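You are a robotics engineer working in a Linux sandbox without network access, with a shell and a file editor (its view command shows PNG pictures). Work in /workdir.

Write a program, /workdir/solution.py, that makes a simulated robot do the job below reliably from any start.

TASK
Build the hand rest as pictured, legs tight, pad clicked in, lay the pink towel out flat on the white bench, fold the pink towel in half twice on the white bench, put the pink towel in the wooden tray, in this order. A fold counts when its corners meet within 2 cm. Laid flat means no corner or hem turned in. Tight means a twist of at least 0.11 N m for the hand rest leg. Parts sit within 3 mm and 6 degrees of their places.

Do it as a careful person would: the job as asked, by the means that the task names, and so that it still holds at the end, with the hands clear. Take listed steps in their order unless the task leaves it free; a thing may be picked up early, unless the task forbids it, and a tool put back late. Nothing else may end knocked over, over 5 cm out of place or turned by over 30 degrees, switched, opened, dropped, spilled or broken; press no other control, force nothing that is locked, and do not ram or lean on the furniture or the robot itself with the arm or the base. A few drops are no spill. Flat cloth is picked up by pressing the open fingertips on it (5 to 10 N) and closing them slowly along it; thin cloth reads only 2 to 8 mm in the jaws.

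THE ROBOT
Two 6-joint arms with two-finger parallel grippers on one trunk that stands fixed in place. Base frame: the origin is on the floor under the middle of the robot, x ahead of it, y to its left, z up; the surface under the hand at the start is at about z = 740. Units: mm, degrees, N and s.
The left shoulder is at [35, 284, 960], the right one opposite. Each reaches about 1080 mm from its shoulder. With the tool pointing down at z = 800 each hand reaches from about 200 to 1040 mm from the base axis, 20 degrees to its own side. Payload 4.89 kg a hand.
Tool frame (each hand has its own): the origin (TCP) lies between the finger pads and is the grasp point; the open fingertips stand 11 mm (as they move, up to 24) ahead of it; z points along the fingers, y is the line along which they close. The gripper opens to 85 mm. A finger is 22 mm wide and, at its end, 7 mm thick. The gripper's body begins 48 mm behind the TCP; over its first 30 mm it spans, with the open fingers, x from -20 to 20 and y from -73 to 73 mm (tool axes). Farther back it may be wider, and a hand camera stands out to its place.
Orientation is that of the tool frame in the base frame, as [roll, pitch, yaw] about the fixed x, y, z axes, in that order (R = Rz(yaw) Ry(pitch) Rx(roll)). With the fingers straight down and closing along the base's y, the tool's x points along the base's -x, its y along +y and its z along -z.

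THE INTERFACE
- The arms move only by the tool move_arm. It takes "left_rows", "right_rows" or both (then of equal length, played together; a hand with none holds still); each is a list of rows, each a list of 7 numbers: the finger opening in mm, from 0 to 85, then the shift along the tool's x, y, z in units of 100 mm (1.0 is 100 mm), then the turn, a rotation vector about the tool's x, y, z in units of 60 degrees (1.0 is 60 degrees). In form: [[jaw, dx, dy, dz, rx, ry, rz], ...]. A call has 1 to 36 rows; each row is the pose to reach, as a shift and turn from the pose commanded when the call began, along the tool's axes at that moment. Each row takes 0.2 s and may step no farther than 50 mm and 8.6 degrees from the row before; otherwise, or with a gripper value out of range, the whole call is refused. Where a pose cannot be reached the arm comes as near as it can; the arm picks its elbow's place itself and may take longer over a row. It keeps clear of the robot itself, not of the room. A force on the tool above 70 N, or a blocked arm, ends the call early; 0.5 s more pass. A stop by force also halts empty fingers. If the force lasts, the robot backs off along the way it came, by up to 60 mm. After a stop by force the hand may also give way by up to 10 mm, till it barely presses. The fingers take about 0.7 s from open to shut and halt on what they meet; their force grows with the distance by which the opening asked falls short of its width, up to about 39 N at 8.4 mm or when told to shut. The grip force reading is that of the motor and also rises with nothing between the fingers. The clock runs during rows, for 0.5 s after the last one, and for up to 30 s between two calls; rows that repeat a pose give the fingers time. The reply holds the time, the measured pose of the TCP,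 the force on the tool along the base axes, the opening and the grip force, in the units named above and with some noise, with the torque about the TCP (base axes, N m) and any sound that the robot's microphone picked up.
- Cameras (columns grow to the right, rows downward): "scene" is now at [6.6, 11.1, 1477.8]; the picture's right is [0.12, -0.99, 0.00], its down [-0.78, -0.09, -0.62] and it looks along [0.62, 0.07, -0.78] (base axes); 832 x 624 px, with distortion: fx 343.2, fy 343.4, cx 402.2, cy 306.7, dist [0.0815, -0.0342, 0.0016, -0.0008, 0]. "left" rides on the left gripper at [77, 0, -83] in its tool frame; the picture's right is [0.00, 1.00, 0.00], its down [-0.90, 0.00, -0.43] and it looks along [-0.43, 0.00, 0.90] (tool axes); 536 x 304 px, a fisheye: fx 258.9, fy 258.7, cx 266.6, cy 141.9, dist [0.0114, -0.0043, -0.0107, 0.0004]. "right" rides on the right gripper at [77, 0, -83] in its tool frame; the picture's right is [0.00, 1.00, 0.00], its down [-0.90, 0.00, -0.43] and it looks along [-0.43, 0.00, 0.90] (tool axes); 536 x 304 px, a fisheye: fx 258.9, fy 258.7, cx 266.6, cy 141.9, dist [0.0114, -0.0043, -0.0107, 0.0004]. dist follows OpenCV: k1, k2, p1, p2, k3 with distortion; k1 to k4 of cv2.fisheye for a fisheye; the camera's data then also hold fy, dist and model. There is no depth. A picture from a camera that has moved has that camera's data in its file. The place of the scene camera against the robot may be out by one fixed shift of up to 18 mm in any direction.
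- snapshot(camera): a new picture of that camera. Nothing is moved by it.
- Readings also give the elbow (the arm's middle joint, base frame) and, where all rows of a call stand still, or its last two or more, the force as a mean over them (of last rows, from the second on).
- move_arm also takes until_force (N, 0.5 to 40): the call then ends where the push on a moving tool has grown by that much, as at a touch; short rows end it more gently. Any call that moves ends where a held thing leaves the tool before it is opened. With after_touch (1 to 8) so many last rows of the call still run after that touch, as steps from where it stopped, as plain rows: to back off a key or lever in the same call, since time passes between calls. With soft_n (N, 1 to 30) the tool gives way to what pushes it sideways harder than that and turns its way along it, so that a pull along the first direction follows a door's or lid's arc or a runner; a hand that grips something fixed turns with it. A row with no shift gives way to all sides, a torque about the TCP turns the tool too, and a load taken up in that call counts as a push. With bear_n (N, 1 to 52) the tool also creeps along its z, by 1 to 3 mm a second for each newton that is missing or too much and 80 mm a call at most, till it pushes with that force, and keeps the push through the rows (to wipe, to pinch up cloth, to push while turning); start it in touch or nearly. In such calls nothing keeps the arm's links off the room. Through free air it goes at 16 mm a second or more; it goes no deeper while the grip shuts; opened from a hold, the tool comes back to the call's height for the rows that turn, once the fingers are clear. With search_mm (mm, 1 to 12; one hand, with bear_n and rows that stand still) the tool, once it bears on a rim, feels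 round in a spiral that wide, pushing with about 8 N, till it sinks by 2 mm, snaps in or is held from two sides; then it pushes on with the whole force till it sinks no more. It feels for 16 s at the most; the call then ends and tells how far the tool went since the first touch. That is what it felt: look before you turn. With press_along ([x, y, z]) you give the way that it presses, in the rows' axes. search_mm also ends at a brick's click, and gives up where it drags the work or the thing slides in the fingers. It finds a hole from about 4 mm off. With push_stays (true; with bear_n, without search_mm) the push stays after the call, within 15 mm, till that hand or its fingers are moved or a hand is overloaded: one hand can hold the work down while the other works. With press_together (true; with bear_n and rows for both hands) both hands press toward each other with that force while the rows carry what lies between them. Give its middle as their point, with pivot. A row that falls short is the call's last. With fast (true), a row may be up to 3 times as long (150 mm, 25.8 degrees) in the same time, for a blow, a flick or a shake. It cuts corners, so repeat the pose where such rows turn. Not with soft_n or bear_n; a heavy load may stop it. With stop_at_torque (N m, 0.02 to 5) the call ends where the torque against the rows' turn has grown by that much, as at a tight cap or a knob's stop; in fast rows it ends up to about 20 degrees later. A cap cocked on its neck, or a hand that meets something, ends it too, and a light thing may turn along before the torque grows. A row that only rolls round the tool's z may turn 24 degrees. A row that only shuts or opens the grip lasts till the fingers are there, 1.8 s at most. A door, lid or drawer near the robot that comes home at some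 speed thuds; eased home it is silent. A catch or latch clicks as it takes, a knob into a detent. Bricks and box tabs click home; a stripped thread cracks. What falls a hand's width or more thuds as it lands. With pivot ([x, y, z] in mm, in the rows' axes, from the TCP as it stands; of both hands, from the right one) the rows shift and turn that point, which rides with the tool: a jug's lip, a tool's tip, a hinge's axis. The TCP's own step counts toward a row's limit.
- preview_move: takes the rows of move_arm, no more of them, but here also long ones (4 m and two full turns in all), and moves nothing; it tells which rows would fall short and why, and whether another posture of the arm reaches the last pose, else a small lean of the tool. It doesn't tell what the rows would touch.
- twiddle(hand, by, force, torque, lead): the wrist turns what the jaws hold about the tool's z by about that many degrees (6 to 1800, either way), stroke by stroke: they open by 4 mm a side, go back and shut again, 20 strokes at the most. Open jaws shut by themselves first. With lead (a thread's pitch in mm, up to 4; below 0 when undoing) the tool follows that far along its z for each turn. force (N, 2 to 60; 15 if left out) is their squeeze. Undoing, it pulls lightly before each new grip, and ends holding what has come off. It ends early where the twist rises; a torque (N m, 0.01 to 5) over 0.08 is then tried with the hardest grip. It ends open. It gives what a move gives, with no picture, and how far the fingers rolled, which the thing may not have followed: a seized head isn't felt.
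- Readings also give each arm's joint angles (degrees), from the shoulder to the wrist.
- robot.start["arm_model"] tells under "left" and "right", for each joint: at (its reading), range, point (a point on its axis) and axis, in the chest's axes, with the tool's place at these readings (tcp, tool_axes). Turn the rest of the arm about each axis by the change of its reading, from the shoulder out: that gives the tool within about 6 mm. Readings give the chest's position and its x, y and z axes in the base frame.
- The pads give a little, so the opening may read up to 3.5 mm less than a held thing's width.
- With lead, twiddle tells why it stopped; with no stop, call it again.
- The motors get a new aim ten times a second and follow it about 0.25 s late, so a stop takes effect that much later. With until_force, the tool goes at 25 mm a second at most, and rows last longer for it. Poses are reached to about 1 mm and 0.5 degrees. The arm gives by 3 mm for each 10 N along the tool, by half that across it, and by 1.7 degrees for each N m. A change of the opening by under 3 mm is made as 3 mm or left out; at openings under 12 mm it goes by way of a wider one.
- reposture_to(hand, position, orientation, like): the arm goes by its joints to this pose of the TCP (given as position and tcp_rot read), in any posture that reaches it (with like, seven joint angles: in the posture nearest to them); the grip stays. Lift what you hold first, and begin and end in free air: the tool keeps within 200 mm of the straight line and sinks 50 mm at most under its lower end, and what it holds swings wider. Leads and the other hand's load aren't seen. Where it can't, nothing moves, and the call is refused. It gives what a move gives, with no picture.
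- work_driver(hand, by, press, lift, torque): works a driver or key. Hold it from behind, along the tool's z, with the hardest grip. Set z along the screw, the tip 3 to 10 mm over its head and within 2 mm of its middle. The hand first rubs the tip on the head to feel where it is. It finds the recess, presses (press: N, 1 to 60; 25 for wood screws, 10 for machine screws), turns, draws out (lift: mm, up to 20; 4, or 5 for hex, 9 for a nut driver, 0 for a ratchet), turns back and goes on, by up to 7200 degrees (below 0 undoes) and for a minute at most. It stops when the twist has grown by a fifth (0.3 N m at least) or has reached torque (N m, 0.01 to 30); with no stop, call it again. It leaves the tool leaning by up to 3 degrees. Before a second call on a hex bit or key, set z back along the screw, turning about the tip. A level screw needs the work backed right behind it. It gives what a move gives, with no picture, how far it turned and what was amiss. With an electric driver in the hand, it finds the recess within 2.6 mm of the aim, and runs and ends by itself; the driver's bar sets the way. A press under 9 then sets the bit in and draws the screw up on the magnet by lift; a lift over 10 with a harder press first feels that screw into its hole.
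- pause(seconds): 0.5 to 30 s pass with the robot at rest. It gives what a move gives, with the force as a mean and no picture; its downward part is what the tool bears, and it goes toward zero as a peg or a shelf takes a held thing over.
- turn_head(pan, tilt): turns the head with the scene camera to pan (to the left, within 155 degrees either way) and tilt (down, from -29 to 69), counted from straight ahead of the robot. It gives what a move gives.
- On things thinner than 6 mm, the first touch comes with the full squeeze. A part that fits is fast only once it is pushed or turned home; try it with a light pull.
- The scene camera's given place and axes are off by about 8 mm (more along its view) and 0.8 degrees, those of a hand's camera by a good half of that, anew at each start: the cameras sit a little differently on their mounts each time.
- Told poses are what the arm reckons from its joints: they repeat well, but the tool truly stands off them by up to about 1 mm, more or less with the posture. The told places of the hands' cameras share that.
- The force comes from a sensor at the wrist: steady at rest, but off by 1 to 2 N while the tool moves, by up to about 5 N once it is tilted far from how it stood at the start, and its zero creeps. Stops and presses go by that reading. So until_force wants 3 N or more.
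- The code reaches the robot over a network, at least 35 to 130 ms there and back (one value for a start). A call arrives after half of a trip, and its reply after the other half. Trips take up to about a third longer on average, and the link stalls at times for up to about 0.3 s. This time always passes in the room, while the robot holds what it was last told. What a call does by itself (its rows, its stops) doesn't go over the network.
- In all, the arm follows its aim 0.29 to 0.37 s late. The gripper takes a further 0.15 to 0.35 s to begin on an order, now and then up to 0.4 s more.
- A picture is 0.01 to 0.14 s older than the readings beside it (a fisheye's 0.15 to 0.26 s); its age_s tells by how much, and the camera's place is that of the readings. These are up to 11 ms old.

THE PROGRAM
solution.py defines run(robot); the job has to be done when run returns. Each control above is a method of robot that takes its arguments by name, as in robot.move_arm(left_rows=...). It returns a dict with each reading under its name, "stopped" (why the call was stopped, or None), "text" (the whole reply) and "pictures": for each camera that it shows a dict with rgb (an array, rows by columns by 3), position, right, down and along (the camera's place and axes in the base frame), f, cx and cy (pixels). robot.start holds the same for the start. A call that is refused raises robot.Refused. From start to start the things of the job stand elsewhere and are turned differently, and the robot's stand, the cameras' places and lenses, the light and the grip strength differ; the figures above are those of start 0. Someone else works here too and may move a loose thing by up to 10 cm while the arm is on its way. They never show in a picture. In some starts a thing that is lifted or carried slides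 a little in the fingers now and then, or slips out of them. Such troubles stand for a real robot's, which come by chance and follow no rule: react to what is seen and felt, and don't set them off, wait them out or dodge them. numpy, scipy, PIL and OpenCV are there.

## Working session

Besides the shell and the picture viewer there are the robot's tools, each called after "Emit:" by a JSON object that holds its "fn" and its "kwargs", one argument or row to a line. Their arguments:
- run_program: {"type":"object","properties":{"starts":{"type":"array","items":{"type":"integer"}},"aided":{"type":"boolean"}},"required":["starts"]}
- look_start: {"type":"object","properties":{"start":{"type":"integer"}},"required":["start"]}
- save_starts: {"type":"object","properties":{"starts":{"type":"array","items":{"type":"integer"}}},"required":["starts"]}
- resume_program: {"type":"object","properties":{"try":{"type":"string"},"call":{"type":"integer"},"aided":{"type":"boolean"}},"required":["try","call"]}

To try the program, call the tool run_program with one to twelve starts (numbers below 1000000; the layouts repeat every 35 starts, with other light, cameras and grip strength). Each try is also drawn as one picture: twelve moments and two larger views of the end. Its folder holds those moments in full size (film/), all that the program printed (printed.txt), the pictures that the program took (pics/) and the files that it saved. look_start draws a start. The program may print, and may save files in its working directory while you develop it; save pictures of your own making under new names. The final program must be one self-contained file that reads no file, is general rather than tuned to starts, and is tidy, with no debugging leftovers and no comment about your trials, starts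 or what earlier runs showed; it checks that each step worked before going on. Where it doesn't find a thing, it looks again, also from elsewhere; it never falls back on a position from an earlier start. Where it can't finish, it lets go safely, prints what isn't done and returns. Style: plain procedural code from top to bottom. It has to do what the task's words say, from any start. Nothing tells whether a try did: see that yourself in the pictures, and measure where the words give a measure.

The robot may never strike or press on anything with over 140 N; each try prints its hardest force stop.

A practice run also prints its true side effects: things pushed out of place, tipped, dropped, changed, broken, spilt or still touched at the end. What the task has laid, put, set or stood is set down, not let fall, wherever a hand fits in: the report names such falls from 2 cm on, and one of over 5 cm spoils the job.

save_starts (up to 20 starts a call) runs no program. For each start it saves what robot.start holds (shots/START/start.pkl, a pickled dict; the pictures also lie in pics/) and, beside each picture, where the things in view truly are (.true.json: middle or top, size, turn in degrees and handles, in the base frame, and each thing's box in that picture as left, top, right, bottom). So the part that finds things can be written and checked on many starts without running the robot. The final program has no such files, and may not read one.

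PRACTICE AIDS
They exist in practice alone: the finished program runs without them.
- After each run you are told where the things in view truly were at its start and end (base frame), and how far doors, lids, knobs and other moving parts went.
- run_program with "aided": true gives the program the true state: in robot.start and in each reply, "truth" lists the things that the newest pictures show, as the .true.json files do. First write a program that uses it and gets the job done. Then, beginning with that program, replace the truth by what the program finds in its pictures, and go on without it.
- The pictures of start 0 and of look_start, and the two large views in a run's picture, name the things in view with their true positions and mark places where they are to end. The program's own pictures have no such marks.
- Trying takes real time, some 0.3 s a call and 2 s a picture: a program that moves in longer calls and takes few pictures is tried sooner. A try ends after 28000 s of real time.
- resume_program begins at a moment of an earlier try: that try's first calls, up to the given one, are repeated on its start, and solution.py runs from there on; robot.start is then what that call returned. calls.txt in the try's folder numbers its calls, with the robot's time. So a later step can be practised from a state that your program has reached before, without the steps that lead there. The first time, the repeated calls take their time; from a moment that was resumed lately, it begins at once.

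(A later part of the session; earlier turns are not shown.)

Emit:
{"fn": "run_program", "kwargs": {
  "starts": [3,4,5,6,8,13,19,20,24,15,25,11],
  "aided": true
}}

```text
start 3: the program ran to its end; ended at 126 s after 69 calls; force stops 0; side effects: none; picture: runs/007_start3/film.png
truly, at the start (base frame, mm): hand rest deck middle [545.0, -247.0, 754.0], turned 0.0 degrees; hand rest leg middle [347.0, -138.0, 780.0], turned -117.0 degrees; hand rest leg middle [338.0, -262.0, 780.0], turned 152.0 degrees; wrist pad middle [447.0, -351.0, 762.0], turned 0.0 degrees; pink towel middle [468.0, 66.0, 767.0], its own corners [[388.0, 154.0, 743.0], [528.0, 73.0, 743.0], [381.0, -12.0, 743.0], [447.0, 192.0, 750.0]], 23% lying open; white bench top [695.0, 90.0, 740.0], turned 90.0 degrees; wooden tray top [489.0, 362.0, 746.0], turned -105.0 degrees; wooden tray middle [489.0, 362.0, 754.0], turned -105.0 degrees; hand rest base middle [545.0, -153.0, 756.0], turned 0.0 degrees; purple work board middle [500.0, -245.0, 747.0], turned -90.0 degrees; leaflet middle [856.0, 429.0, 873.0], turned -96.0 degrees
truly, at the end (base frame, mm): hand rest deck middle [545.0, -247.0, 754.0], turned 0.0 degrees; hand rest leg middle [347.0, -138.0, 780.0], turned -117.0 degrees; hand rest leg middle [338.0, -262.0, 780.0], turned 152.0 degrees; wrist pad middle [447.0, -351.0, 762.0], turned 0.0 degrees; pink towel middle [485.0, 346.0, 765.0], its own corners [[382.0, 308.0, 751.0], [402.0, 290.0, 770.0], [402.0, 365.0, 751.0], [417.0, 363.0, 749.0]], 24% lying open; white bench top [695.0, 90.0, 740.0], turned 90.0 degrees; wooden tray top [489.0, 362.0, 746.0], turned -105.0 degrees; wooden tray middle [489.0, 362.0, 754.0], turned -105.0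 degrees; purple work board middle [500.0, -245.0, 747.0], turned -90.0 degrees; hand rest base middle [545.0, -153.0, 756.0], turned 0.0 degrees; leaflet middle [856.0, 429.0, 873.0], turned -96.0 degrees

start 4: the program ran to its end; ended at 69 s after 29 calls; force stops 0; side effects: none; picture: runs/007_start4/film.png
truly, at the start (base frame, mm): hand rest deck middle [545.0, -197.0, 754.0], turned 0.0 degrees; hand rest leg middle [412.0, -180.0, 780.0], turned -95.0 degrees; hand rest leg middle [364.0, -75.0, 780.0], turned -13.0 degrees; wrist pad middle [429.0, -339.0, 761.0], turned -4.0 degrees; pink towel middle [432.0, 165.0, 768.0], its own corners [[358.0, 259.0, 743.0], [489.0, 191.0, 743.0], [366.0, 64.0, 743.0], [462.0, 239.0, 784.0]], 18% lying open; white bench top [695.0, 140.0, 740.0], turned 90.0 degrees; wooden tray top [504.0, 504.0, 746.0], turned -108.0 degrees; hand rest base middle [545.0, -103.0, 756.0], turned 0.0 degrees; purple work board middle [500.0, -195.0, 747.0], turned -90.0 degrees; wooden tray middle [504.0, 504.0, 754.0], turned -108.0 degrees; leaflet middle [902.0, 418.0, 873.0], turned -100.0 degrees
truly, at the end (base frame, mm): hand rest deck middle [545.0, -197.0, 754.0], turned 0.0 degrees; hand rest leg middle [412.0, -180.0, 780.0], turned -95.0 degrees; hand rest leg middle [364.0, -75.0, 780.0], turned -13.0 degrees; wrist pad middle [429.0, -339.0, 761.0], turned -4.0 degrees; pink towel middle [518.0, 137.0, 747.0], its own corners [[306.0, 227.0, 743.0], [684.0, 250.0, 745.0], [707.0, 10.0, 760.0], [409.0, 196.0, 743.0]], 65% lying open; white bench top [695.0, 140.0, 740.0], turned 90.0 degrees; wooden tray top [504.0, 504.0, 746.0], turned -108.0 degrees; purple work board middle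 [500.0, -195.0, 747.0], turned -90.0 degrees; hand rest base middle [545.0, -103.0, 756.0], turned 0.0 degrees

start 5: the program ran to its end; ended at 123 s after 69 calls; force stops 0; side effects: none; picture: runs/007_start5/film.png
truly, at the start (base frame, mm): hand rest deck middle [545.0, -247.0, 754.0], turned 0.0 degrees; hand rest leg middle [415.0, -151.0, 780.0], turned -154.0 degrees; hand rest leg middle [362.0, -260.0, 780.0], turned 89.0 degrees; wrist pad middle [476.0, -326.0, 762.0], turned -179.0 degrees; pink towel middle [467.0, 148.0, 768.0], its own corners [[403.0, 237.0, 743.0], [520.0, 153.0, 743.0], [387.0, 107.0, 743.0], [473.0, 269.0, 746.0]], 22% lying open; white bench top [695.0, 90.0, 740.0], turned 90.0 degrees; wooden tray top [475.0, 437.0, 746.0], turned -104.0 degrees; leaflet middle [802.0, 430.0, 873.0], turned -96.0 degrees; purple work board middle [500.0, -245.0, 747.0], turned -90.0 degrees; hand rest base middle [545.0, -153.0, 756.0], turned 0.0 degrees; wooden tray middle [475.0, 437.0, 754.0], turned -104.0 degrees
truly, at the end (base frame, mm): hand rest deck middle [545.0, -247.0, 754.0], turned 0.0 degrees; hand rest leg middle [415.0, -151.0, 780.0], turned -154.0 degrees; hand rest leg middle [362.0, -260.0, 780.0], turned 89.0 degrees; wrist pad middle [476.0, -326.0, 762.0], turned -179.0 degrees; pink towel middle [474.0, 435.0, 773.0], its own corners [[378.0, 455.0, 775.0], [394.0, 460.0, 791.0], [399.0, 378.0, 755.0], [393.0, 424.0, 749.0]], 16% lying open; white bench top [695.0, 90.0, 740.0], turned 90.0 degrees; wooden tray top [475.0, 437.0, 746.0], turned -104.0 degrees; wooden tray middle [475.0, 437.0, 754.0], turned -104.0 degrees; purple work board middle [500.0, -245.0, 747.0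], turned -90.0 degrees; leaflet middle [802.0, 430.0, 873.0], turned -96.0 degrees; hand rest base middle [545.0, -153.0, 756.0], turned 0.0 degrees

start 6: the program ran to its end; ended at 139 s after 69 calls; force stops 0; side effects: none; picture: runs/007_start6/film.png
truly, at the start (base frame, mm): hand rest deck middle [445.0, -297.0, 754.0], turned 0.0 degrees; hand rest leg middle [232.0, -243.0, 780.0], turned 58.0 degrees; hand rest leg middle [305.0, -206.0, 780.0], turned 95.0 degrees; wrist pad middle [445.0, -385.0, 762.0], turned 0.0 degrees; pink towel middle [386.0, 30.0, 765.0], its own corners [[301.0, 115.0, 743.0], [424.0, 39.0, 742.0], [307.0, -58.0, 745.0], [421.0, 144.0, 745.0]], 24% lying open; white bench top [595.0, 40.0, 740.0], turned 90.0 degrees; wooden tray top [382.0, 307.0, 746.0], turned -79.0 degrees; purple work board middle [400.0, -295.0, 747.0], turned -90.0 degrees; hand rest base middle [445.0, -203.0, 756.0], turned 0.0 degrees; leaflet middle [805.0, 363.0, 873.0], turned -84.0 degrees; wooden tray middle [382.0, 307.0, 754.0], turned -79.0 degrees
truly, at the end (base frame, mm): hand rest deck middle [445.0, -297.0, 754.0], turned 0.0 degrees; hand rest leg middle [232.0, -243.0, 780.0], turned 58.0 degrees; hand rest leg middle [305.0, -206.0, 780.0], turned 95.0 degrees; wrist pad middle [445.0, -385.0, 762.0], turned 0.0 degrees; pink towel middle [373.0, 304.0, 772.0], its own corners [[294.0, 292.0, 770.0], [308.0, 281.0, 782.0], [325.0, 227.0, 749.0], [371.0, 247.0, 749.0]], 17% lying open; white bench top [595.0, 40.0, 740.0], turned 90.0 degrees; wooden tray top [382.0, 307.0, 746.0], turned -79.0 degrees; wooden tray middle [382.0, 307.0, 754.0], turned -79.0 degrees; hand rest base middle [445.0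, -203.0, 756.0], turned 0.0 degrees; purple work board middle [400.0, -295.0, 747.0], turned -90.0 degrees; leaflet middle [805.0, 363.0, 873.0], turned -84.0 degrees

start 8: the program ran to its end; ended at 132 s after 69 calls; force stops 0; side effects: none; picture: runs/007_start8/film.png
truly, at the start (base frame, mm): hand rest deck middle [545.0, -147.0, 754.0], turned 0.0 degrees; hand rest leg middle [353.0, -61.0, 780.0], turned 144.0 degrees; hand rest leg middle [403.0, -79.0, 780.0], turned -135.0 degrees; wrist pad middle [545.0, -235.0, 762.0], turned 0.0 degrees; pink towel middle [531.0, 248.0, 767.0], its own corners [[478.0, 350.0, 743.0], [591.0, 257.0, 743.0], [446.0, 207.0, 743.0], [534.0, 370.0, 746.0]], 20% lying open; white bench top [695.0, 190.0, 740.0], turned 90.0 degrees; wooden tray top [505.0, 545.0, 746.0], turned -101.0 degrees; hand rest base middle [545.0, -53.0, 756.0], turned 0.0 degrees; purple work board middle [500.0, -145.0, 747.0], turned -90.0 degrees; wooden tray middle [505.0, 545.0, 754.0], turned -101.0 degrees; leaflet middle [856.0, 559.0, 873.0], turned -92.0 degrees
truly, at the end (base frame, mm): hand rest deck middle [545.0, -147.0, 754.0], turned 0.0 degrees; hand rest leg middle [353.0, -61.0, 780.0], turned 144.0 degrees; hand rest leg middle [403.0, -79.0, 780.0], turned -135.0 degrees; wrist pad middle [545.0, -235.0, 762.0], turned 0.0 degrees; pink towel middle [510.0, 544.0, 774.0], its own corners [[442.0, 565.0, 790.0], [500.0, 480.0, 776.0], [542.0, 516.0, 777.0], [420.0, 484.0, 749.0]], 19% lying open; white bench top [695.0, 190.0, 740.0], turned 90.0 degrees; wooden tray top [505.0, 545.0, 746.0], turned -101.0 degrees; wooden tray middle [505.0, 545.0, 754.0], turned -101.0 degrees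; purple work board middle [500.0, -145.0, 747.0], turned -90.0 degrees; hand rest base middle [545.0, -53.0, 756.0], turned 0.0 degrees; leaflet middle [856.0, 559.0, 873.0], turned -92.0 degrees

start 13: the program ran to its end; ended at 71 s after 29 calls; force stops 0; side effects: none; picture: runs/007_start13/film.png
truly, at the start (base frame, mm): hand rest deck middle [545.0, -147.0, 754.0], turned 0.0 degrees; hand rest leg middle [367.0, -184.0, 780.0], turned -60.0 degrees; hand rest leg middle [377.0, -63.0, 780.0], turned 155.0 degrees; wrist pad middle [545.0, -235.0, 762.0], turned 0.0 degrees; pink towel middle [438.0, 238.0, 766.0], its own corners [[356.0, 332.0, 743.0], [488.0, 263.0, 743.0], [380.0, 113.0, 745.0], [449.0, 349.0, 743.0]], 21% lying open; white bench top [695.0, 190.0, 740.0], turned 90.0 degrees; wooden tray top [495.0, 567.0, 746.0], turned -81.0 degrees; hand rest base middle [545.0, -53.0, 756.0], turned 0.0 degrees; purple work board middle [500.0, -145.0, 747.0], turned -90.0 degrees; wooden tray middle [495.0, 567.0, 754.0], turned -81.0 degrees; leaflet middle [839.0, 551.0, 873.0], turned -86.0 degrees
truly, at the end (base frame, mm): hand rest deck middle [545.0, -147.0, 754.0], turned 0.0 degrees; hand rest leg middle [367.0, -184.0, 780.0], turned -60.0 degrees; hand rest leg middle [377.0, -63.0, 780.0], turned 155.0 degrees; wrist pad middle [545.0, -235.0, 762.0], turned 0.0 degrees; pink towel middle [536.0, 188.0, 747.0], its own corners [[368.0, 291.0, 743.0], [697.0, 309.0, 747.0], [629.0, 63.0, 762.0], [418.0, 23.0, 743.0]], 78% lying open; white bench top [695.0, 190.0, 740.0], turned 90.0 degrees; wooden tray top [495.0, 567.0, 746.0], turned -81.0 degrees; purple work board middle [500.0, -145.0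, 747.0], turned -90.0 degrees; hand rest base middle [545.0, -53.0, 756.0], turned 0.0 degrees

start 19: the program ran to its end; ended at 124 s after 69 calls; force stops 0; side effects: none; picture: runs/007_start19/film.png
truly, at the start (base frame, mm): hand rest deck middle [364.0, -250.0, 754.0], turned -2.0 degrees; hand rest leg middle [262.0, -175.0, 780.0], turned -169.0 degrees; hand rest leg middle [321.0, -160.0, 780.0], turned -83.0 degrees; wrist pad middle [445.0, -335.0, 762.0], turned 0.0 degrees; pink towel middle [423.0, 82.0, 766.0], its own corners [[356.0, 181.0, 743.0], [481.0, 95.0, 743.0], [333.0, -25.0, 749.0], [467.0, 195.0, 743.0]], 23% lying open; white bench top [595.0, 90.0, 740.0], turned 90.0 degrees; wooden tray top [399.0, 386.0, 746.0], turned -62.0 degrees; hand rest base middle [445.0, -153.0, 756.0], turned 0.0 degrees; purple work board middle [400.0, -245.0, 747.0], turned -90.0 degrees; wooden tray middle [399.0, 386.0, 754.0], turned -62.0 degrees; leaflet middle [718.0, 432.0, 873.0], turned -99.0 degrees
truly, at the end (base frame, mm): hand rest deck middle [364.0, -250.0, 754.0], turned -2.0 degrees; hand rest leg middle [262.0, -175.0, 780.0], turned -169.0 degrees; hand rest leg middle [321.0, -160.0, 780.0], turned -83.0 degrees; wrist pad middle [445.0, -335.0, 762.0], turned 0.0 degrees; pink towel middle [398.0, 397.0, 769.0], its own corners [[320.0, 359.0, 749.0], [305.0, 403.0, 749.0], [299.0, 409.0, 750.0], [289.0, 398.0, 773.0]], 20% lying open; white bench top [595.0, 90.0, 740.0], turned 90.0 degrees; wooden tray top [399.0, 386.0, 746.0], turned -62.0 degrees; wooden tray middle [399.0, 386.0, 754.0], turned -62.0 degrees; hand rest base middle [445.0, -153.0, 756.0], turned 0.0 degrees; purple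 work board middle [400.0, -245.0, 747.0], turned -90.0 degrees; leaflet middle [729.0, 433.0, 873.0], turned -96.0 degrees

start 20: the program ran to its end; ended at 125 s after 69 calls; force stops 0; side effects: none; picture: runs/007_start20/film.png
truly, at the start (base frame, mm): hand rest deck middle [645.0, -347.0, 754.0], turned 0.0 degrees; hand rest leg middle [448.0, -301.0, 780.0], turned -171.0 degrees; hand rest leg middle [478.0, -346.0, 780.0], turned -113.0 degrees; wrist pad middle [645.0, -435.0, 762.0], turned 0.0 degrees; pink towel middle [581.0, 39.0, 767.0], its own corners [[504.0, 139.0, 743.0], [637.0, 57.0, 743.0], [499.0, -46.0, 745.0], [621.0, 131.0, 743.0]], 21% lying open; white bench top [795.0, -10.0, 740.0], turned 90.0 degrees; wooden tray top [626.0, 356.0, 746.0], turned -103.0 degrees; purple work board middle [600.0, -345.0, 747.0], turned -90.0 degrees; hand rest base middle [645.0, -253.0, 756.0], turned 0.0 degrees; wooden tray middle [626.0, 356.0, 754.0], turned -103.0 degrees
truly, at the end (base frame, mm): hand rest deck middle [645.0, -347.0, 754.0], turned 0.0 degrees; hand rest leg middle [448.0, -301.0, 780.0], turned -171.0 degrees; hand rest leg middle [478.0, -346.0, 780.0], turned -113.0 degrees; wrist pad middle [645.0, -435.0, 762.0], turned 0.0 degrees; pink towel middle [641.0, 352.0, 775.0], its own corners [[620.0, 413.0, 750.0], [610.0, 417.0, 762.0], [617.0, 426.0, 760.0], [570.0, 369.0, 760.0]], 17% lying open; white bench top [795.0, -10.0, 740.0], turned 90.0 degrees; wooden tray top [626.0, 356.0, 746.0], turned -103.0 degrees; wooden tray middle [626.0, 356.0, 754.0], turned -103.0 degrees; purple work board middle [600.0, -345.0, 747.0], turned -90.0 degrees; leaflet middle [998.0, 351.0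, 873.0], turned -92.0 degrees; hand rest base middle [645.0, -253.0, 756.0], turned 0.0 degrees

start 24: the program ran to its end; ended at 137 s after 69 calls; force stops 0; side effects: none; picture: runs/007_start24/film.png
truly, at the start (base frame, mm): hand rest deck middle [595.0, -197.0, 754.0], turned 0.0 degrees; hand rest leg middle [428.0, -114.0, 780.0], turned 81.0 degrees; hand rest leg middle [392.0, -192.0, 780.0], turned -176.0 degrees; wrist pad middle [610.0, -319.0, 762.0], turned -10.0 degrees; pink towel middle [557.0, 165.0, 767.0], its own corners [[483.0, 261.0, 743.0], [612.0, 171.0, 742.0], [476.0, 82.0, 743.0], [550.0, 281.0, 745.0]], 20% lying open; white bench top [745.0, 140.0, 740.0], turned 90.0 degrees; wooden tray top [508.0, 450.0, 746.0], turned -96.0 degrees; leaflet middle [801.0, 503.0, 873.0], turned -84.0 degrees; purple work board middle [550.0, -195.0, 747.0], turned -90.0 degrees; hand rest base middle [595.0, -103.0, 756.0], turned 0.0 degrees; wooden tray middle [508.0, 450.0, 754.0], turned -96.0 degrees
truly, at the end (base frame, mm): hand rest deck middle [595.0, -197.0, 754.0], turned 0.0 degrees; hand rest leg middle [428.0, -114.0, 780.0], turned 81.0 degrees; hand rest leg middle [392.0, -192.0, 780.0], turned -176.0 degrees; wrist pad middle [610.0, -319.0, 762.0], turned -10.0 degrees; pink towel middle [509.0, 453.0, 775.0], its own corners [[420.0, 473.0, 749.0], [431.0, 498.0, 749.0], [422.0, 451.0, 797.0], [434.0, 413.0, 770.0]], 16% lying open; white bench top [745.0, 140.0, 740.0], turned 90.0 degrees; wooden tray top [508.0, 450.0, 746.0], turned -96.0 degrees; wooden tray middle [508.0, 450.0, 754.0], turned -96.0 degrees; leaflet middle [801.0, 503.0, 873.0], turned -84.0 degrees; purple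 work board middle [550.0, -195.0, 747.0], turned -90.0 degrees; hand rest base middle [595.0, -103.0, 756.0], turned 0.0 degrees

start 15: the program ran to its end; ended at 129 s after 69 calls; force stops 1, the hardest at 70 N; side effects: none; picture: runs/007_start15/film.png
truly, at the start (base frame, mm): hand rest deck middle [495.0, -247.0, 754.0], turned 0.0 degrees; hand rest leg middle [296.0, -205.0, 780.0], turned -113.0 degrees; hand rest leg middle [370.0, -143.0, 780.0], turned 14.0 degrees; wrist pad middle [495.0, -335.0, 762.0], turned 0.0 degrees; pink towel middle [418.0, 26.0, 768.0], its own corners [[334.0, 111.0, 743.0], [469.0, 45.0, 743.0], [366.0, -93.0, 745.0], [442.0, 125.0, 743.0]], 20% lying open; white bench top [645.0, 90.0, 740.0], turned 90.0 degrees; wooden tray top [479.0, 342.0, 746.0], turned -97.0 degrees; wooden tray middle [479.0, 342.0, 754.0], turned -97.0 degrees; purple work board middle [450.0, -245.0, 747.0], turned -90.0 degrees; hand rest base middle [495.0, -153.0, 756.0], turned 0.0 degrees; leaflet middle [839.0, 441.0, 873.0], turned -80.0 degrees
truly, at the end (base frame, mm): hand rest deck middle [495.0, -247.0, 754.0], turned 0.0 degrees; hand rest leg middle [296.0, -205.0, 780.0], turned -113.0 degrees; hand rest leg middle [370.0, -143.0, 780.0], turned 14.0 degrees; wrist pad middle [495.0, -335.0, 762.0], turned 0.0 degrees; pink towel middle [478.0, 344.0, 768.0], its own corners [[415.0, 396.0, 750.0], [424.0, 417.0, 755.0], [384.0, 306.0, 749.0], [422.0, 274.0, 749.0]], 22% lying open; white bench top [645.0, 90.0, 740.0], turned 90.0 degrees; wooden tray top [479.0, 342.0, 746.0], turned -97.0 degrees; wooden tray middle [479.0, 342.0, 754.0], turned -97.0 degrees; purple work board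 middle [450.0, -245.0, 747.0], turned -90.0 degrees; hand rest base middle [495.0, -153.0, 756.0], turned 0.0 degrees; leaflet middle [839.0, 441.0, 873.0], turned -80.0 degrees

start 25: the program ran to its end; ended at 133 s after 69 calls; force stops 0; side effects: none; picture: runs/007_start25/film.png
truly, at the start (base frame, mm): hand rest deck middle [595.0, -147.0, 754.0], turned 0.0 degrees; hand rest leg middle [413.0, -123.0, 780.0], turned -123.0 degrees; hand rest leg middle [409.0, -28.0, 780.0], turned 66.0 degrees; wrist pad middle [597.0, -289.0, 761.0], turned 6.0 degrees; pink towel middle [556.0, 214.0, 767.0], its own corners [[488.0, 317.0, 743.0], [614.0, 225.0, 743.0], [474.0, 164.0, 743.0], [550.0, 330.0, 754.0]], 21% lying open; white bench top [745.0, 190.0, 740.0], turned 90.0 degrees; wooden tray top [534.0, 546.0, 746.0], turned -67.0 degrees; purple work board middle [550.0, -145.0, 747.0], turned -90.0 degrees; hand rest base middle [595.0, -53.0, 756.0], turned 0.0 degrees; wooden tray middle [534.0, 546.0, 754.0], turned -67.0 degrees; leaflet middle [941.0, 549.0, 873.0], turned -90.0 degrees
truly, at the end (base frame, mm): hand rest deck middle [595.0, -147.0, 754.0], turned 0.0 degrees; hand rest leg middle [413.0, -123.0, 780.0], turned -123.0 degrees; hand rest leg middle [409.0, -28.0, 780.0], turned 66.0 degrees; wrist pad middle [597.0, -289.0, 761.0], turned 6.0 degrees; pink towel middle [544.0, 546.0, 770.0], its own corners [[430.0, 565.0, 749.0], [493.0, 552.0, 755.0], [502.0, 575.0, 749.0], [543.0, 460.0, 755.0]], 21% lying open; white bench top [745.0, 190.0, 740.0], turned 90.0 degrees; wooden tray top [534.0, 546.0, 746.0], turned -67.0 degrees; wooden tray middle [534.0, 546.0, 754.0], turned -67.0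 degrees; purple work board middle [550.0, -145.0, 747.0], turned -90.0 degrees; hand rest base middle [595.0, -53.0, 756.0], turned 0.0 degrees; leaflet middle [941.0, 549.0, 873.0], turned -90.0 degrees

start 11: the program ran to its end; ended at 74 s after 29 calls; force stops 0; side effects: none; picture: runs/007_start11/film.png
truly, at the start (base frame, mm): hand rest deck middle [645.0, -197.0, 754.0], turned 0.0 degrees; hand rest leg middle [511.0, -119.0, 780.0], turned -101.0 degrees; hand rest leg middle [489.0, -174.0, 780.0], turned -60.0 degrees; wrist pad middle [675.0, -333.0, 762.0], turned -45.0 degrees; pink towel middle [576.0, 175.0, 765.0], its own corners [[497.0, 268.0, 743.0], [617.0, 181.0, 742.0], [491.0, 104.0, 743.0], [613.0, 286.0, 744.0]], 24% lying open; white bench top [795.0, 140.0, 740.0], turned 90.0 degrees; wooden tray top [610.0, 482.0, 746.0], turned -85.0 degrees; wooden tray middle [610.0, 482.0, 754.0], turned -85.0 degrees; purple work board middle [600.0, -195.0, 747.0], turned -90.0 degrees; hand rest base middle [645.0, -103.0, 756.0], turned 0.0 degrees
truly, at the end (base frame, mm): hand rest deck middle [645.0, -197.0, 754.0], turned 0.0 degrees; hand rest leg middle [511.0, -119.0, 780.0], turned -101.0 degrees; hand rest leg middle [489.0, -174.0, 780.0], turned -60.0 degrees; wrist pad middle [675.0, -333.0, 762.0], turned -45.0 degrees; pink towel middle [670.0, 210.0, 749.0], its own corners [[495.0, 258.0, 752.0], [669.0, 212.0, 752.0], [754.0, 65.0, 746.0], [492.0, 133.0, 744.0]], 56% lying open; white bench top [795.0, 140.0, 740.0], turned 90.0 degrees; wooden tray top [610.0, 482.0, 746.0], turned -85.0 degrees; purple work board middle [600.0, -195.0, 747.0], turned -90.0 degrees; hand rest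 base middle [645.0, -103.0, 756.0], turned 0.0 degrees
```

```bash
cd /workdir; ls runs/007_start3; for s in 3 4 5 6 8 13 19 20 24 15 25 11; do echo == $s; grep -E "^(variant|ERR|OFF)" $(find runs/007_start$s -name log.txt) | sed 's/\.0//g'; done
```

```text
calls.txt
film
film.png
log.txt
pics
printed.txt
solution.py
== 3
variant (40, 15, 0) (50, 30, 0, 0.5) 0
ERR1 [[15, -8, 8], [22, 8, 22]]
ERR2 [[4, 61, 21], [20, 71, 25], [15, 10, 16], [0, 0, 0]]
ERR3 [[-35, -55, 2], [-15, -73, 21], [-15, 2, 2], [0, 0, 0]]
== 4
variant (30, 12, 0) (50, 20, 0, 0.5) 90
== 5
variant (40, 8, 0) (64, 38, 0, 0.5) 0
ERR1 [[14, 2, 9], [5, 5, 14]]
ERR2 [[-13, 80, 21], [1, 87, 30], [6, 5, 14], [0, 0, 0]]
ERR3 [[-15, 31, 26], [1, 36, 42], [6, -46, 6], [0, 0, 0]]
== 6
variant (40, 15, 30) (50, 30, 0, 0.4) 90
OFF left [  16701388 -10.18544795  -0.58460969]
OFF right [-34325581 10.14541288  11539031]
OFF left [ 0.2         5.35315963 -7.4       ]
ERR1 [[14, -8, 8], [17, 0, 8]]
ERR2 [[-3, 78, 21], [11, 66, 32], [15, -2, 8], [0, 0, 0]]
ERR3 [[-77, 45, 21], [-63, 34, 33], [-46, -20, 0], [0, 0, 0]]
== 8
variant (30, 12, 30) (50, 20, 0, 0.4) 0
OFF left [56.19642362 -3.38202109 38.71539031]
OFF right [39.73185238  0.73473506 30.31539031]
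ERR1 [[45, -2, 7], [192, 70, 5]]
ERR2 [[86, 94, 27], [162, 15, 54], [198, 49, 5], [0, 0, 0]]
ERR3 [[22, 81, 41], [80, -4, 27], [122, 32, 28], [0, 0, 0]]
== 13
variant (40, 8, 30) (64, 38, 0, 0.4) 90
== 19
variant (40, 15, 0) (50, 30, 30, 0.5) 0
ERR1 [[12, -2, 12], [12, 5, 9]]
ERR2 [[0, 0, 0], [11, -2, 11], [16, -68, 42], [6, -88, 27]]
ERR3 [[0, 0, 0], [-15, 44, 0], [-21, 50, 1], [-31, 39, 24]]
== 20
variant (30, 12, 0) (50, 20, 30, 0.5) 90
ERR1 [[8, 1, 12], [5, 5, 14]]
ERR2 [[0, 0, 0], [6, 2, 9], [9, 5, 13], [7, -71, 48]]
ERR3 [[0, 0, 0], [-10, 4, 12], [-3, 13, 10], [-50, -44, 10]]
== 24
variant (40, 8, 0) (64, 38, 30, 0.5) 0
ERR1 [[11, 2, 13], [4, 4, 15]]
ERR2 [[0, 0, 0], [11, 1, 13], [13, -91, 39], [29, -132, 34]]
ERR3 [[0, 0, 0], [11, 25, 0], [2, -22, 48], [14, -60, 21]]
== 15
variant (40, 15, 30) (50, 30, 30, 0.4) 90
OFF left [-123.5         125.52418591 -163.8       ]
OFF right [-111.5  174.2 -183.4]
ERR1 [[17, -3, 29], [6, 3, 10]]
OFF right [-10.9  -0.3 -12.7]
ERR2 [[0, 0, 0], [9, -1, 10], [21, -274, 9], [15, -277, -1]]
ERR3 [[0, 0, 0], [9, 21, 5], [-31, -90, -1], [7, -122, -1]]
== 25
variant (30, 12, 30) (50, 20, 30, 0.4) 0
OFF left [ 5.61936856e+00 -6.32076966e-04  61539031e+00]
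OFF left [-120.5  102.3 -166.3]
OFF right [  13.5  176.4 -181.6]
ERR1 [[90, 24, 23], [151, 83, 6]]
ERR2 [[0, 0, 0], [92, 20, 15], [99, 50, 17], [151, -131, 13]]
ERR3 [[0, 0, 0], [63, -13, 6], [72, 10, 0], [113, -105, 6]]
== 11
variant (40, 8, 30) (64, 38, 30, 0.4) 90
OFF right [-1.5 -8.5  0. ]
```

```bash
cd /workdir; ls; ls dev runs; cat dev/lib1.py dev/logp.py dev/which.py
```

```text
dev
pics
runs
shots
solution.py
start0
w
dev:
e1.py
e2.py
e3.py
e4.py
e5.py
lib0.py
lib1.py
logp.py
mont.py
pick.py
vis0.py
which.py

runs:
003_start0
004_start0
005_start1
005_start2
005_start3
006_start13
006_start3
006_start4
006_start5
006_start6
006_start8
007_start11
007_start13
007_start15
007_start19
007_start20
007_start24
007_start25
007_start3
007_start4
007_start5
007_start6
007_start8
import numpy as np, cv2, math, json, time
from scipy.spatial.transform import Rotation as Rot, Slerp

S = {}
HANDS = ('left', 'right')
def measured(h):
    r = S['r']
    return np.array(r[h+'_position'], float), Rot.from_euler('xyz', r[h+'_tcp_rot'], degrees=True).as_matrix()
def aim(h): return S['aim'][h][0].copy(), S['aim'][h][1].copy()
def down(yaw=0.0, pitch=0.0, roll=0.0):
    return (Rot.from_euler('z', yaw, degrees=True) * Rot.from_euler('y', -pitch, degrees=True)* Rot.from_euler('x', roll, degrees=True)).as_matrix() @ np.diag([-1., 1., -1.])
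def tip(w): return math.sqrt(57**2-(w/2-5.5)**2)-32.6
def move(paths, step=45, turn=8, hold=0, **kw):
    """paths: {hand: [(p, R, jaw), ...]}"""
    poses = {h: [] for h in paths}
    last = {h: (*aim(h), S['jaw'][h]) for h in paths}
    for k in range(len(next(iter(paths.values())))):
        leg = {}
        n = 1
        for h in paths:
            w = list(paths[h][k]) + [None]*(4-len(paths[h][k]))
            p, R, j = [b if a is None else a for a, b in zip(w, last[h])]
            p = np.asarray(p, float)
            rv = Rot.from_matrix(last[h][1].T @ R).as_rotvec(degrees=True)
            n = max(n, math.ceil(np.linalg.norm(p-last[h][0])/(w[3] or step)-1e-6), math.ceil(np.linalg.norm(rv)/turn))
            leg[h] = (p, R, j, rv)
        for h in paths:
            p, R, j, rv = leg[h]; p0, R0, j0 = last[h]
            for i in range(1, n+1):
                poses[h].append((p0+(p-p0)*i/n, R0 @ Rot.from_rotvec(rv*i/n, degrees=True).as_matrix(), j))
            last[h] = (p, R, j)
    for h in paths: poses[h] += [poses[h][-1]]*hold
    return play(poses, **kw)
def play(poses, **kw):
    N = len(next(iter(poses.values())))
    for a in range(0, N, 36):
        args = {}
        for h in poses:
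            p0, R0 = aim(h)
            args[h+'_rows'] = [[float(x) for x in (j, *(R0.T @ (p-p0)/100), *(Rot.from_matrix(R0.T @ R).as_rotvec(degrees=True)/60))] for p, R, j in poses[h][a:a+36]]
        r = S['r'] = S['robot'].move_arm(**args, **kw)
        for h in poses:
            p, R, j = poses[h][a:a+36][-1]
            S['jaw'][h] = j
            pm, Rm = measured(h)
            if r['stopped'] or 'bear_n' in kw or 'soft_n' in kw or np.linalg.norm(pm-p) > 8:
                if not r['stopped'] and not kw: print('OFF', h, pm-p)
                S['aim'][h] = (pm, Rm)
            else:
                g = 0.2 if np.linalg.norm(pm-p) < 2 else 0
                S['aim'][h] = (p+g*(pm-p), R @ Rot.from_rotvec(g*Rot.from_matrix(R.T @ Rm).as_rotvec()).as_matrix())
        if r['stopped']: break
    return r
def go(h, p=None, R=None, jaw=None, **kw): return move({h: [(p, R, jaw)]}, **kw)
def jaws(d, **kw): return play({h: [(*aim(h), j) for j in js] for h, js in d.items()}, **kw)
def sync(h, r):
    S['r'] = r; S['aim'][h] = measured(h); S['jaw'][h] = min(85, r[h+'_width']); return r
def snap(c):
    r = S['robot'].snapshot(camera=c)
    if 'truth' in r: S['truth'] = r['truth']
    return r['pictures'][c]
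def begin(robot):
    S['robot'] = robot; S['r'] = robot.start
    if 'left_width' not in S['r']: S['r'] = robot.pause(seconds=0.5)
    S['jaw'] = {h: min(85, S['r'][h+'_width']) if S['r'][h+'_grip_force'] < 5 else 0 for h in HANDS}
    S['aim'] = {h: measured(h) for h in HANDS}
    S['truth'] = robot.start.get('truth'); S['t0'] = time.time()
def things(name): return [x for x in S['truth'] if x['name'] == name]
def tt(*names):
    for n in names:
        for x in things(n): print('   TRUE', n, x.get('centre'), x.get('yaw', ''), x.get('tilt', ''), x.get('foot_top_z', ''), x.get('own_corners', ''), x.get('lies_open', ''), x.get('top_z', ''), {k: v for k, v in x.items() if k not in ('name', 'centre', 'yaw', 'tilt', 'foot_top_z', 'own_corners', 'lies_open', 'top_z', 'size', 'corners')})
def show(h, tag=''):
    r = S['r']
    print(tag, 't', r['t'], 'real %.0f' % (time.time()-S['t0']), r[h+'_position'], r[h+'_tcp_rot'], 'F', r[h+'_wrist_force'], 'T', r[h+'_ft_torque'], 'w', r[h+'_width'], r[h+'_grip_force'], [l for l in r['text'].split('\n') if not l.startswith(('left_', 'right_', 't:', 'chest', 'head', 'left joints', 'right joints'))])
_print = print
def print(*a):
    with open('log.txt', 'a') as f: _print(*a, file=f)
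STARTS = {0: [524, 199], 1: [544, 136], 2: [546, 278], 3: [523, 203], 4: [612, 369], 5: [707, 332], 6: [603, 160], 7: [545, 133], 8: [535, 355], 9: [622, 255], 10: [696, 292], 11: [561, 305], 12: [663, 316], 13: [570, 310], 14: [583, 223], 15: [590, 184], 16: [616, 225], 17: [552, 345], 18: [538, 156], 19: [506, 241], 20: [531, 180], 21: [520, 210], 22: [656, 183], 23: [635, 418], 24: [669, 395], 25: [678, 381], 26: [532, 174], 27: [630, 265], 28: [661, 274], 29: [621, 176], 30: [618, 180], 31: [618, 174], 32: [550, 109], 33: [679, 258], 34: [539, 154]}
def which(robot):
    p = np.array(robot.start["left_position"][:2])
    return min(STARTS, key=lambda s: np.linalg.norm(p-STARTS[s]))
```

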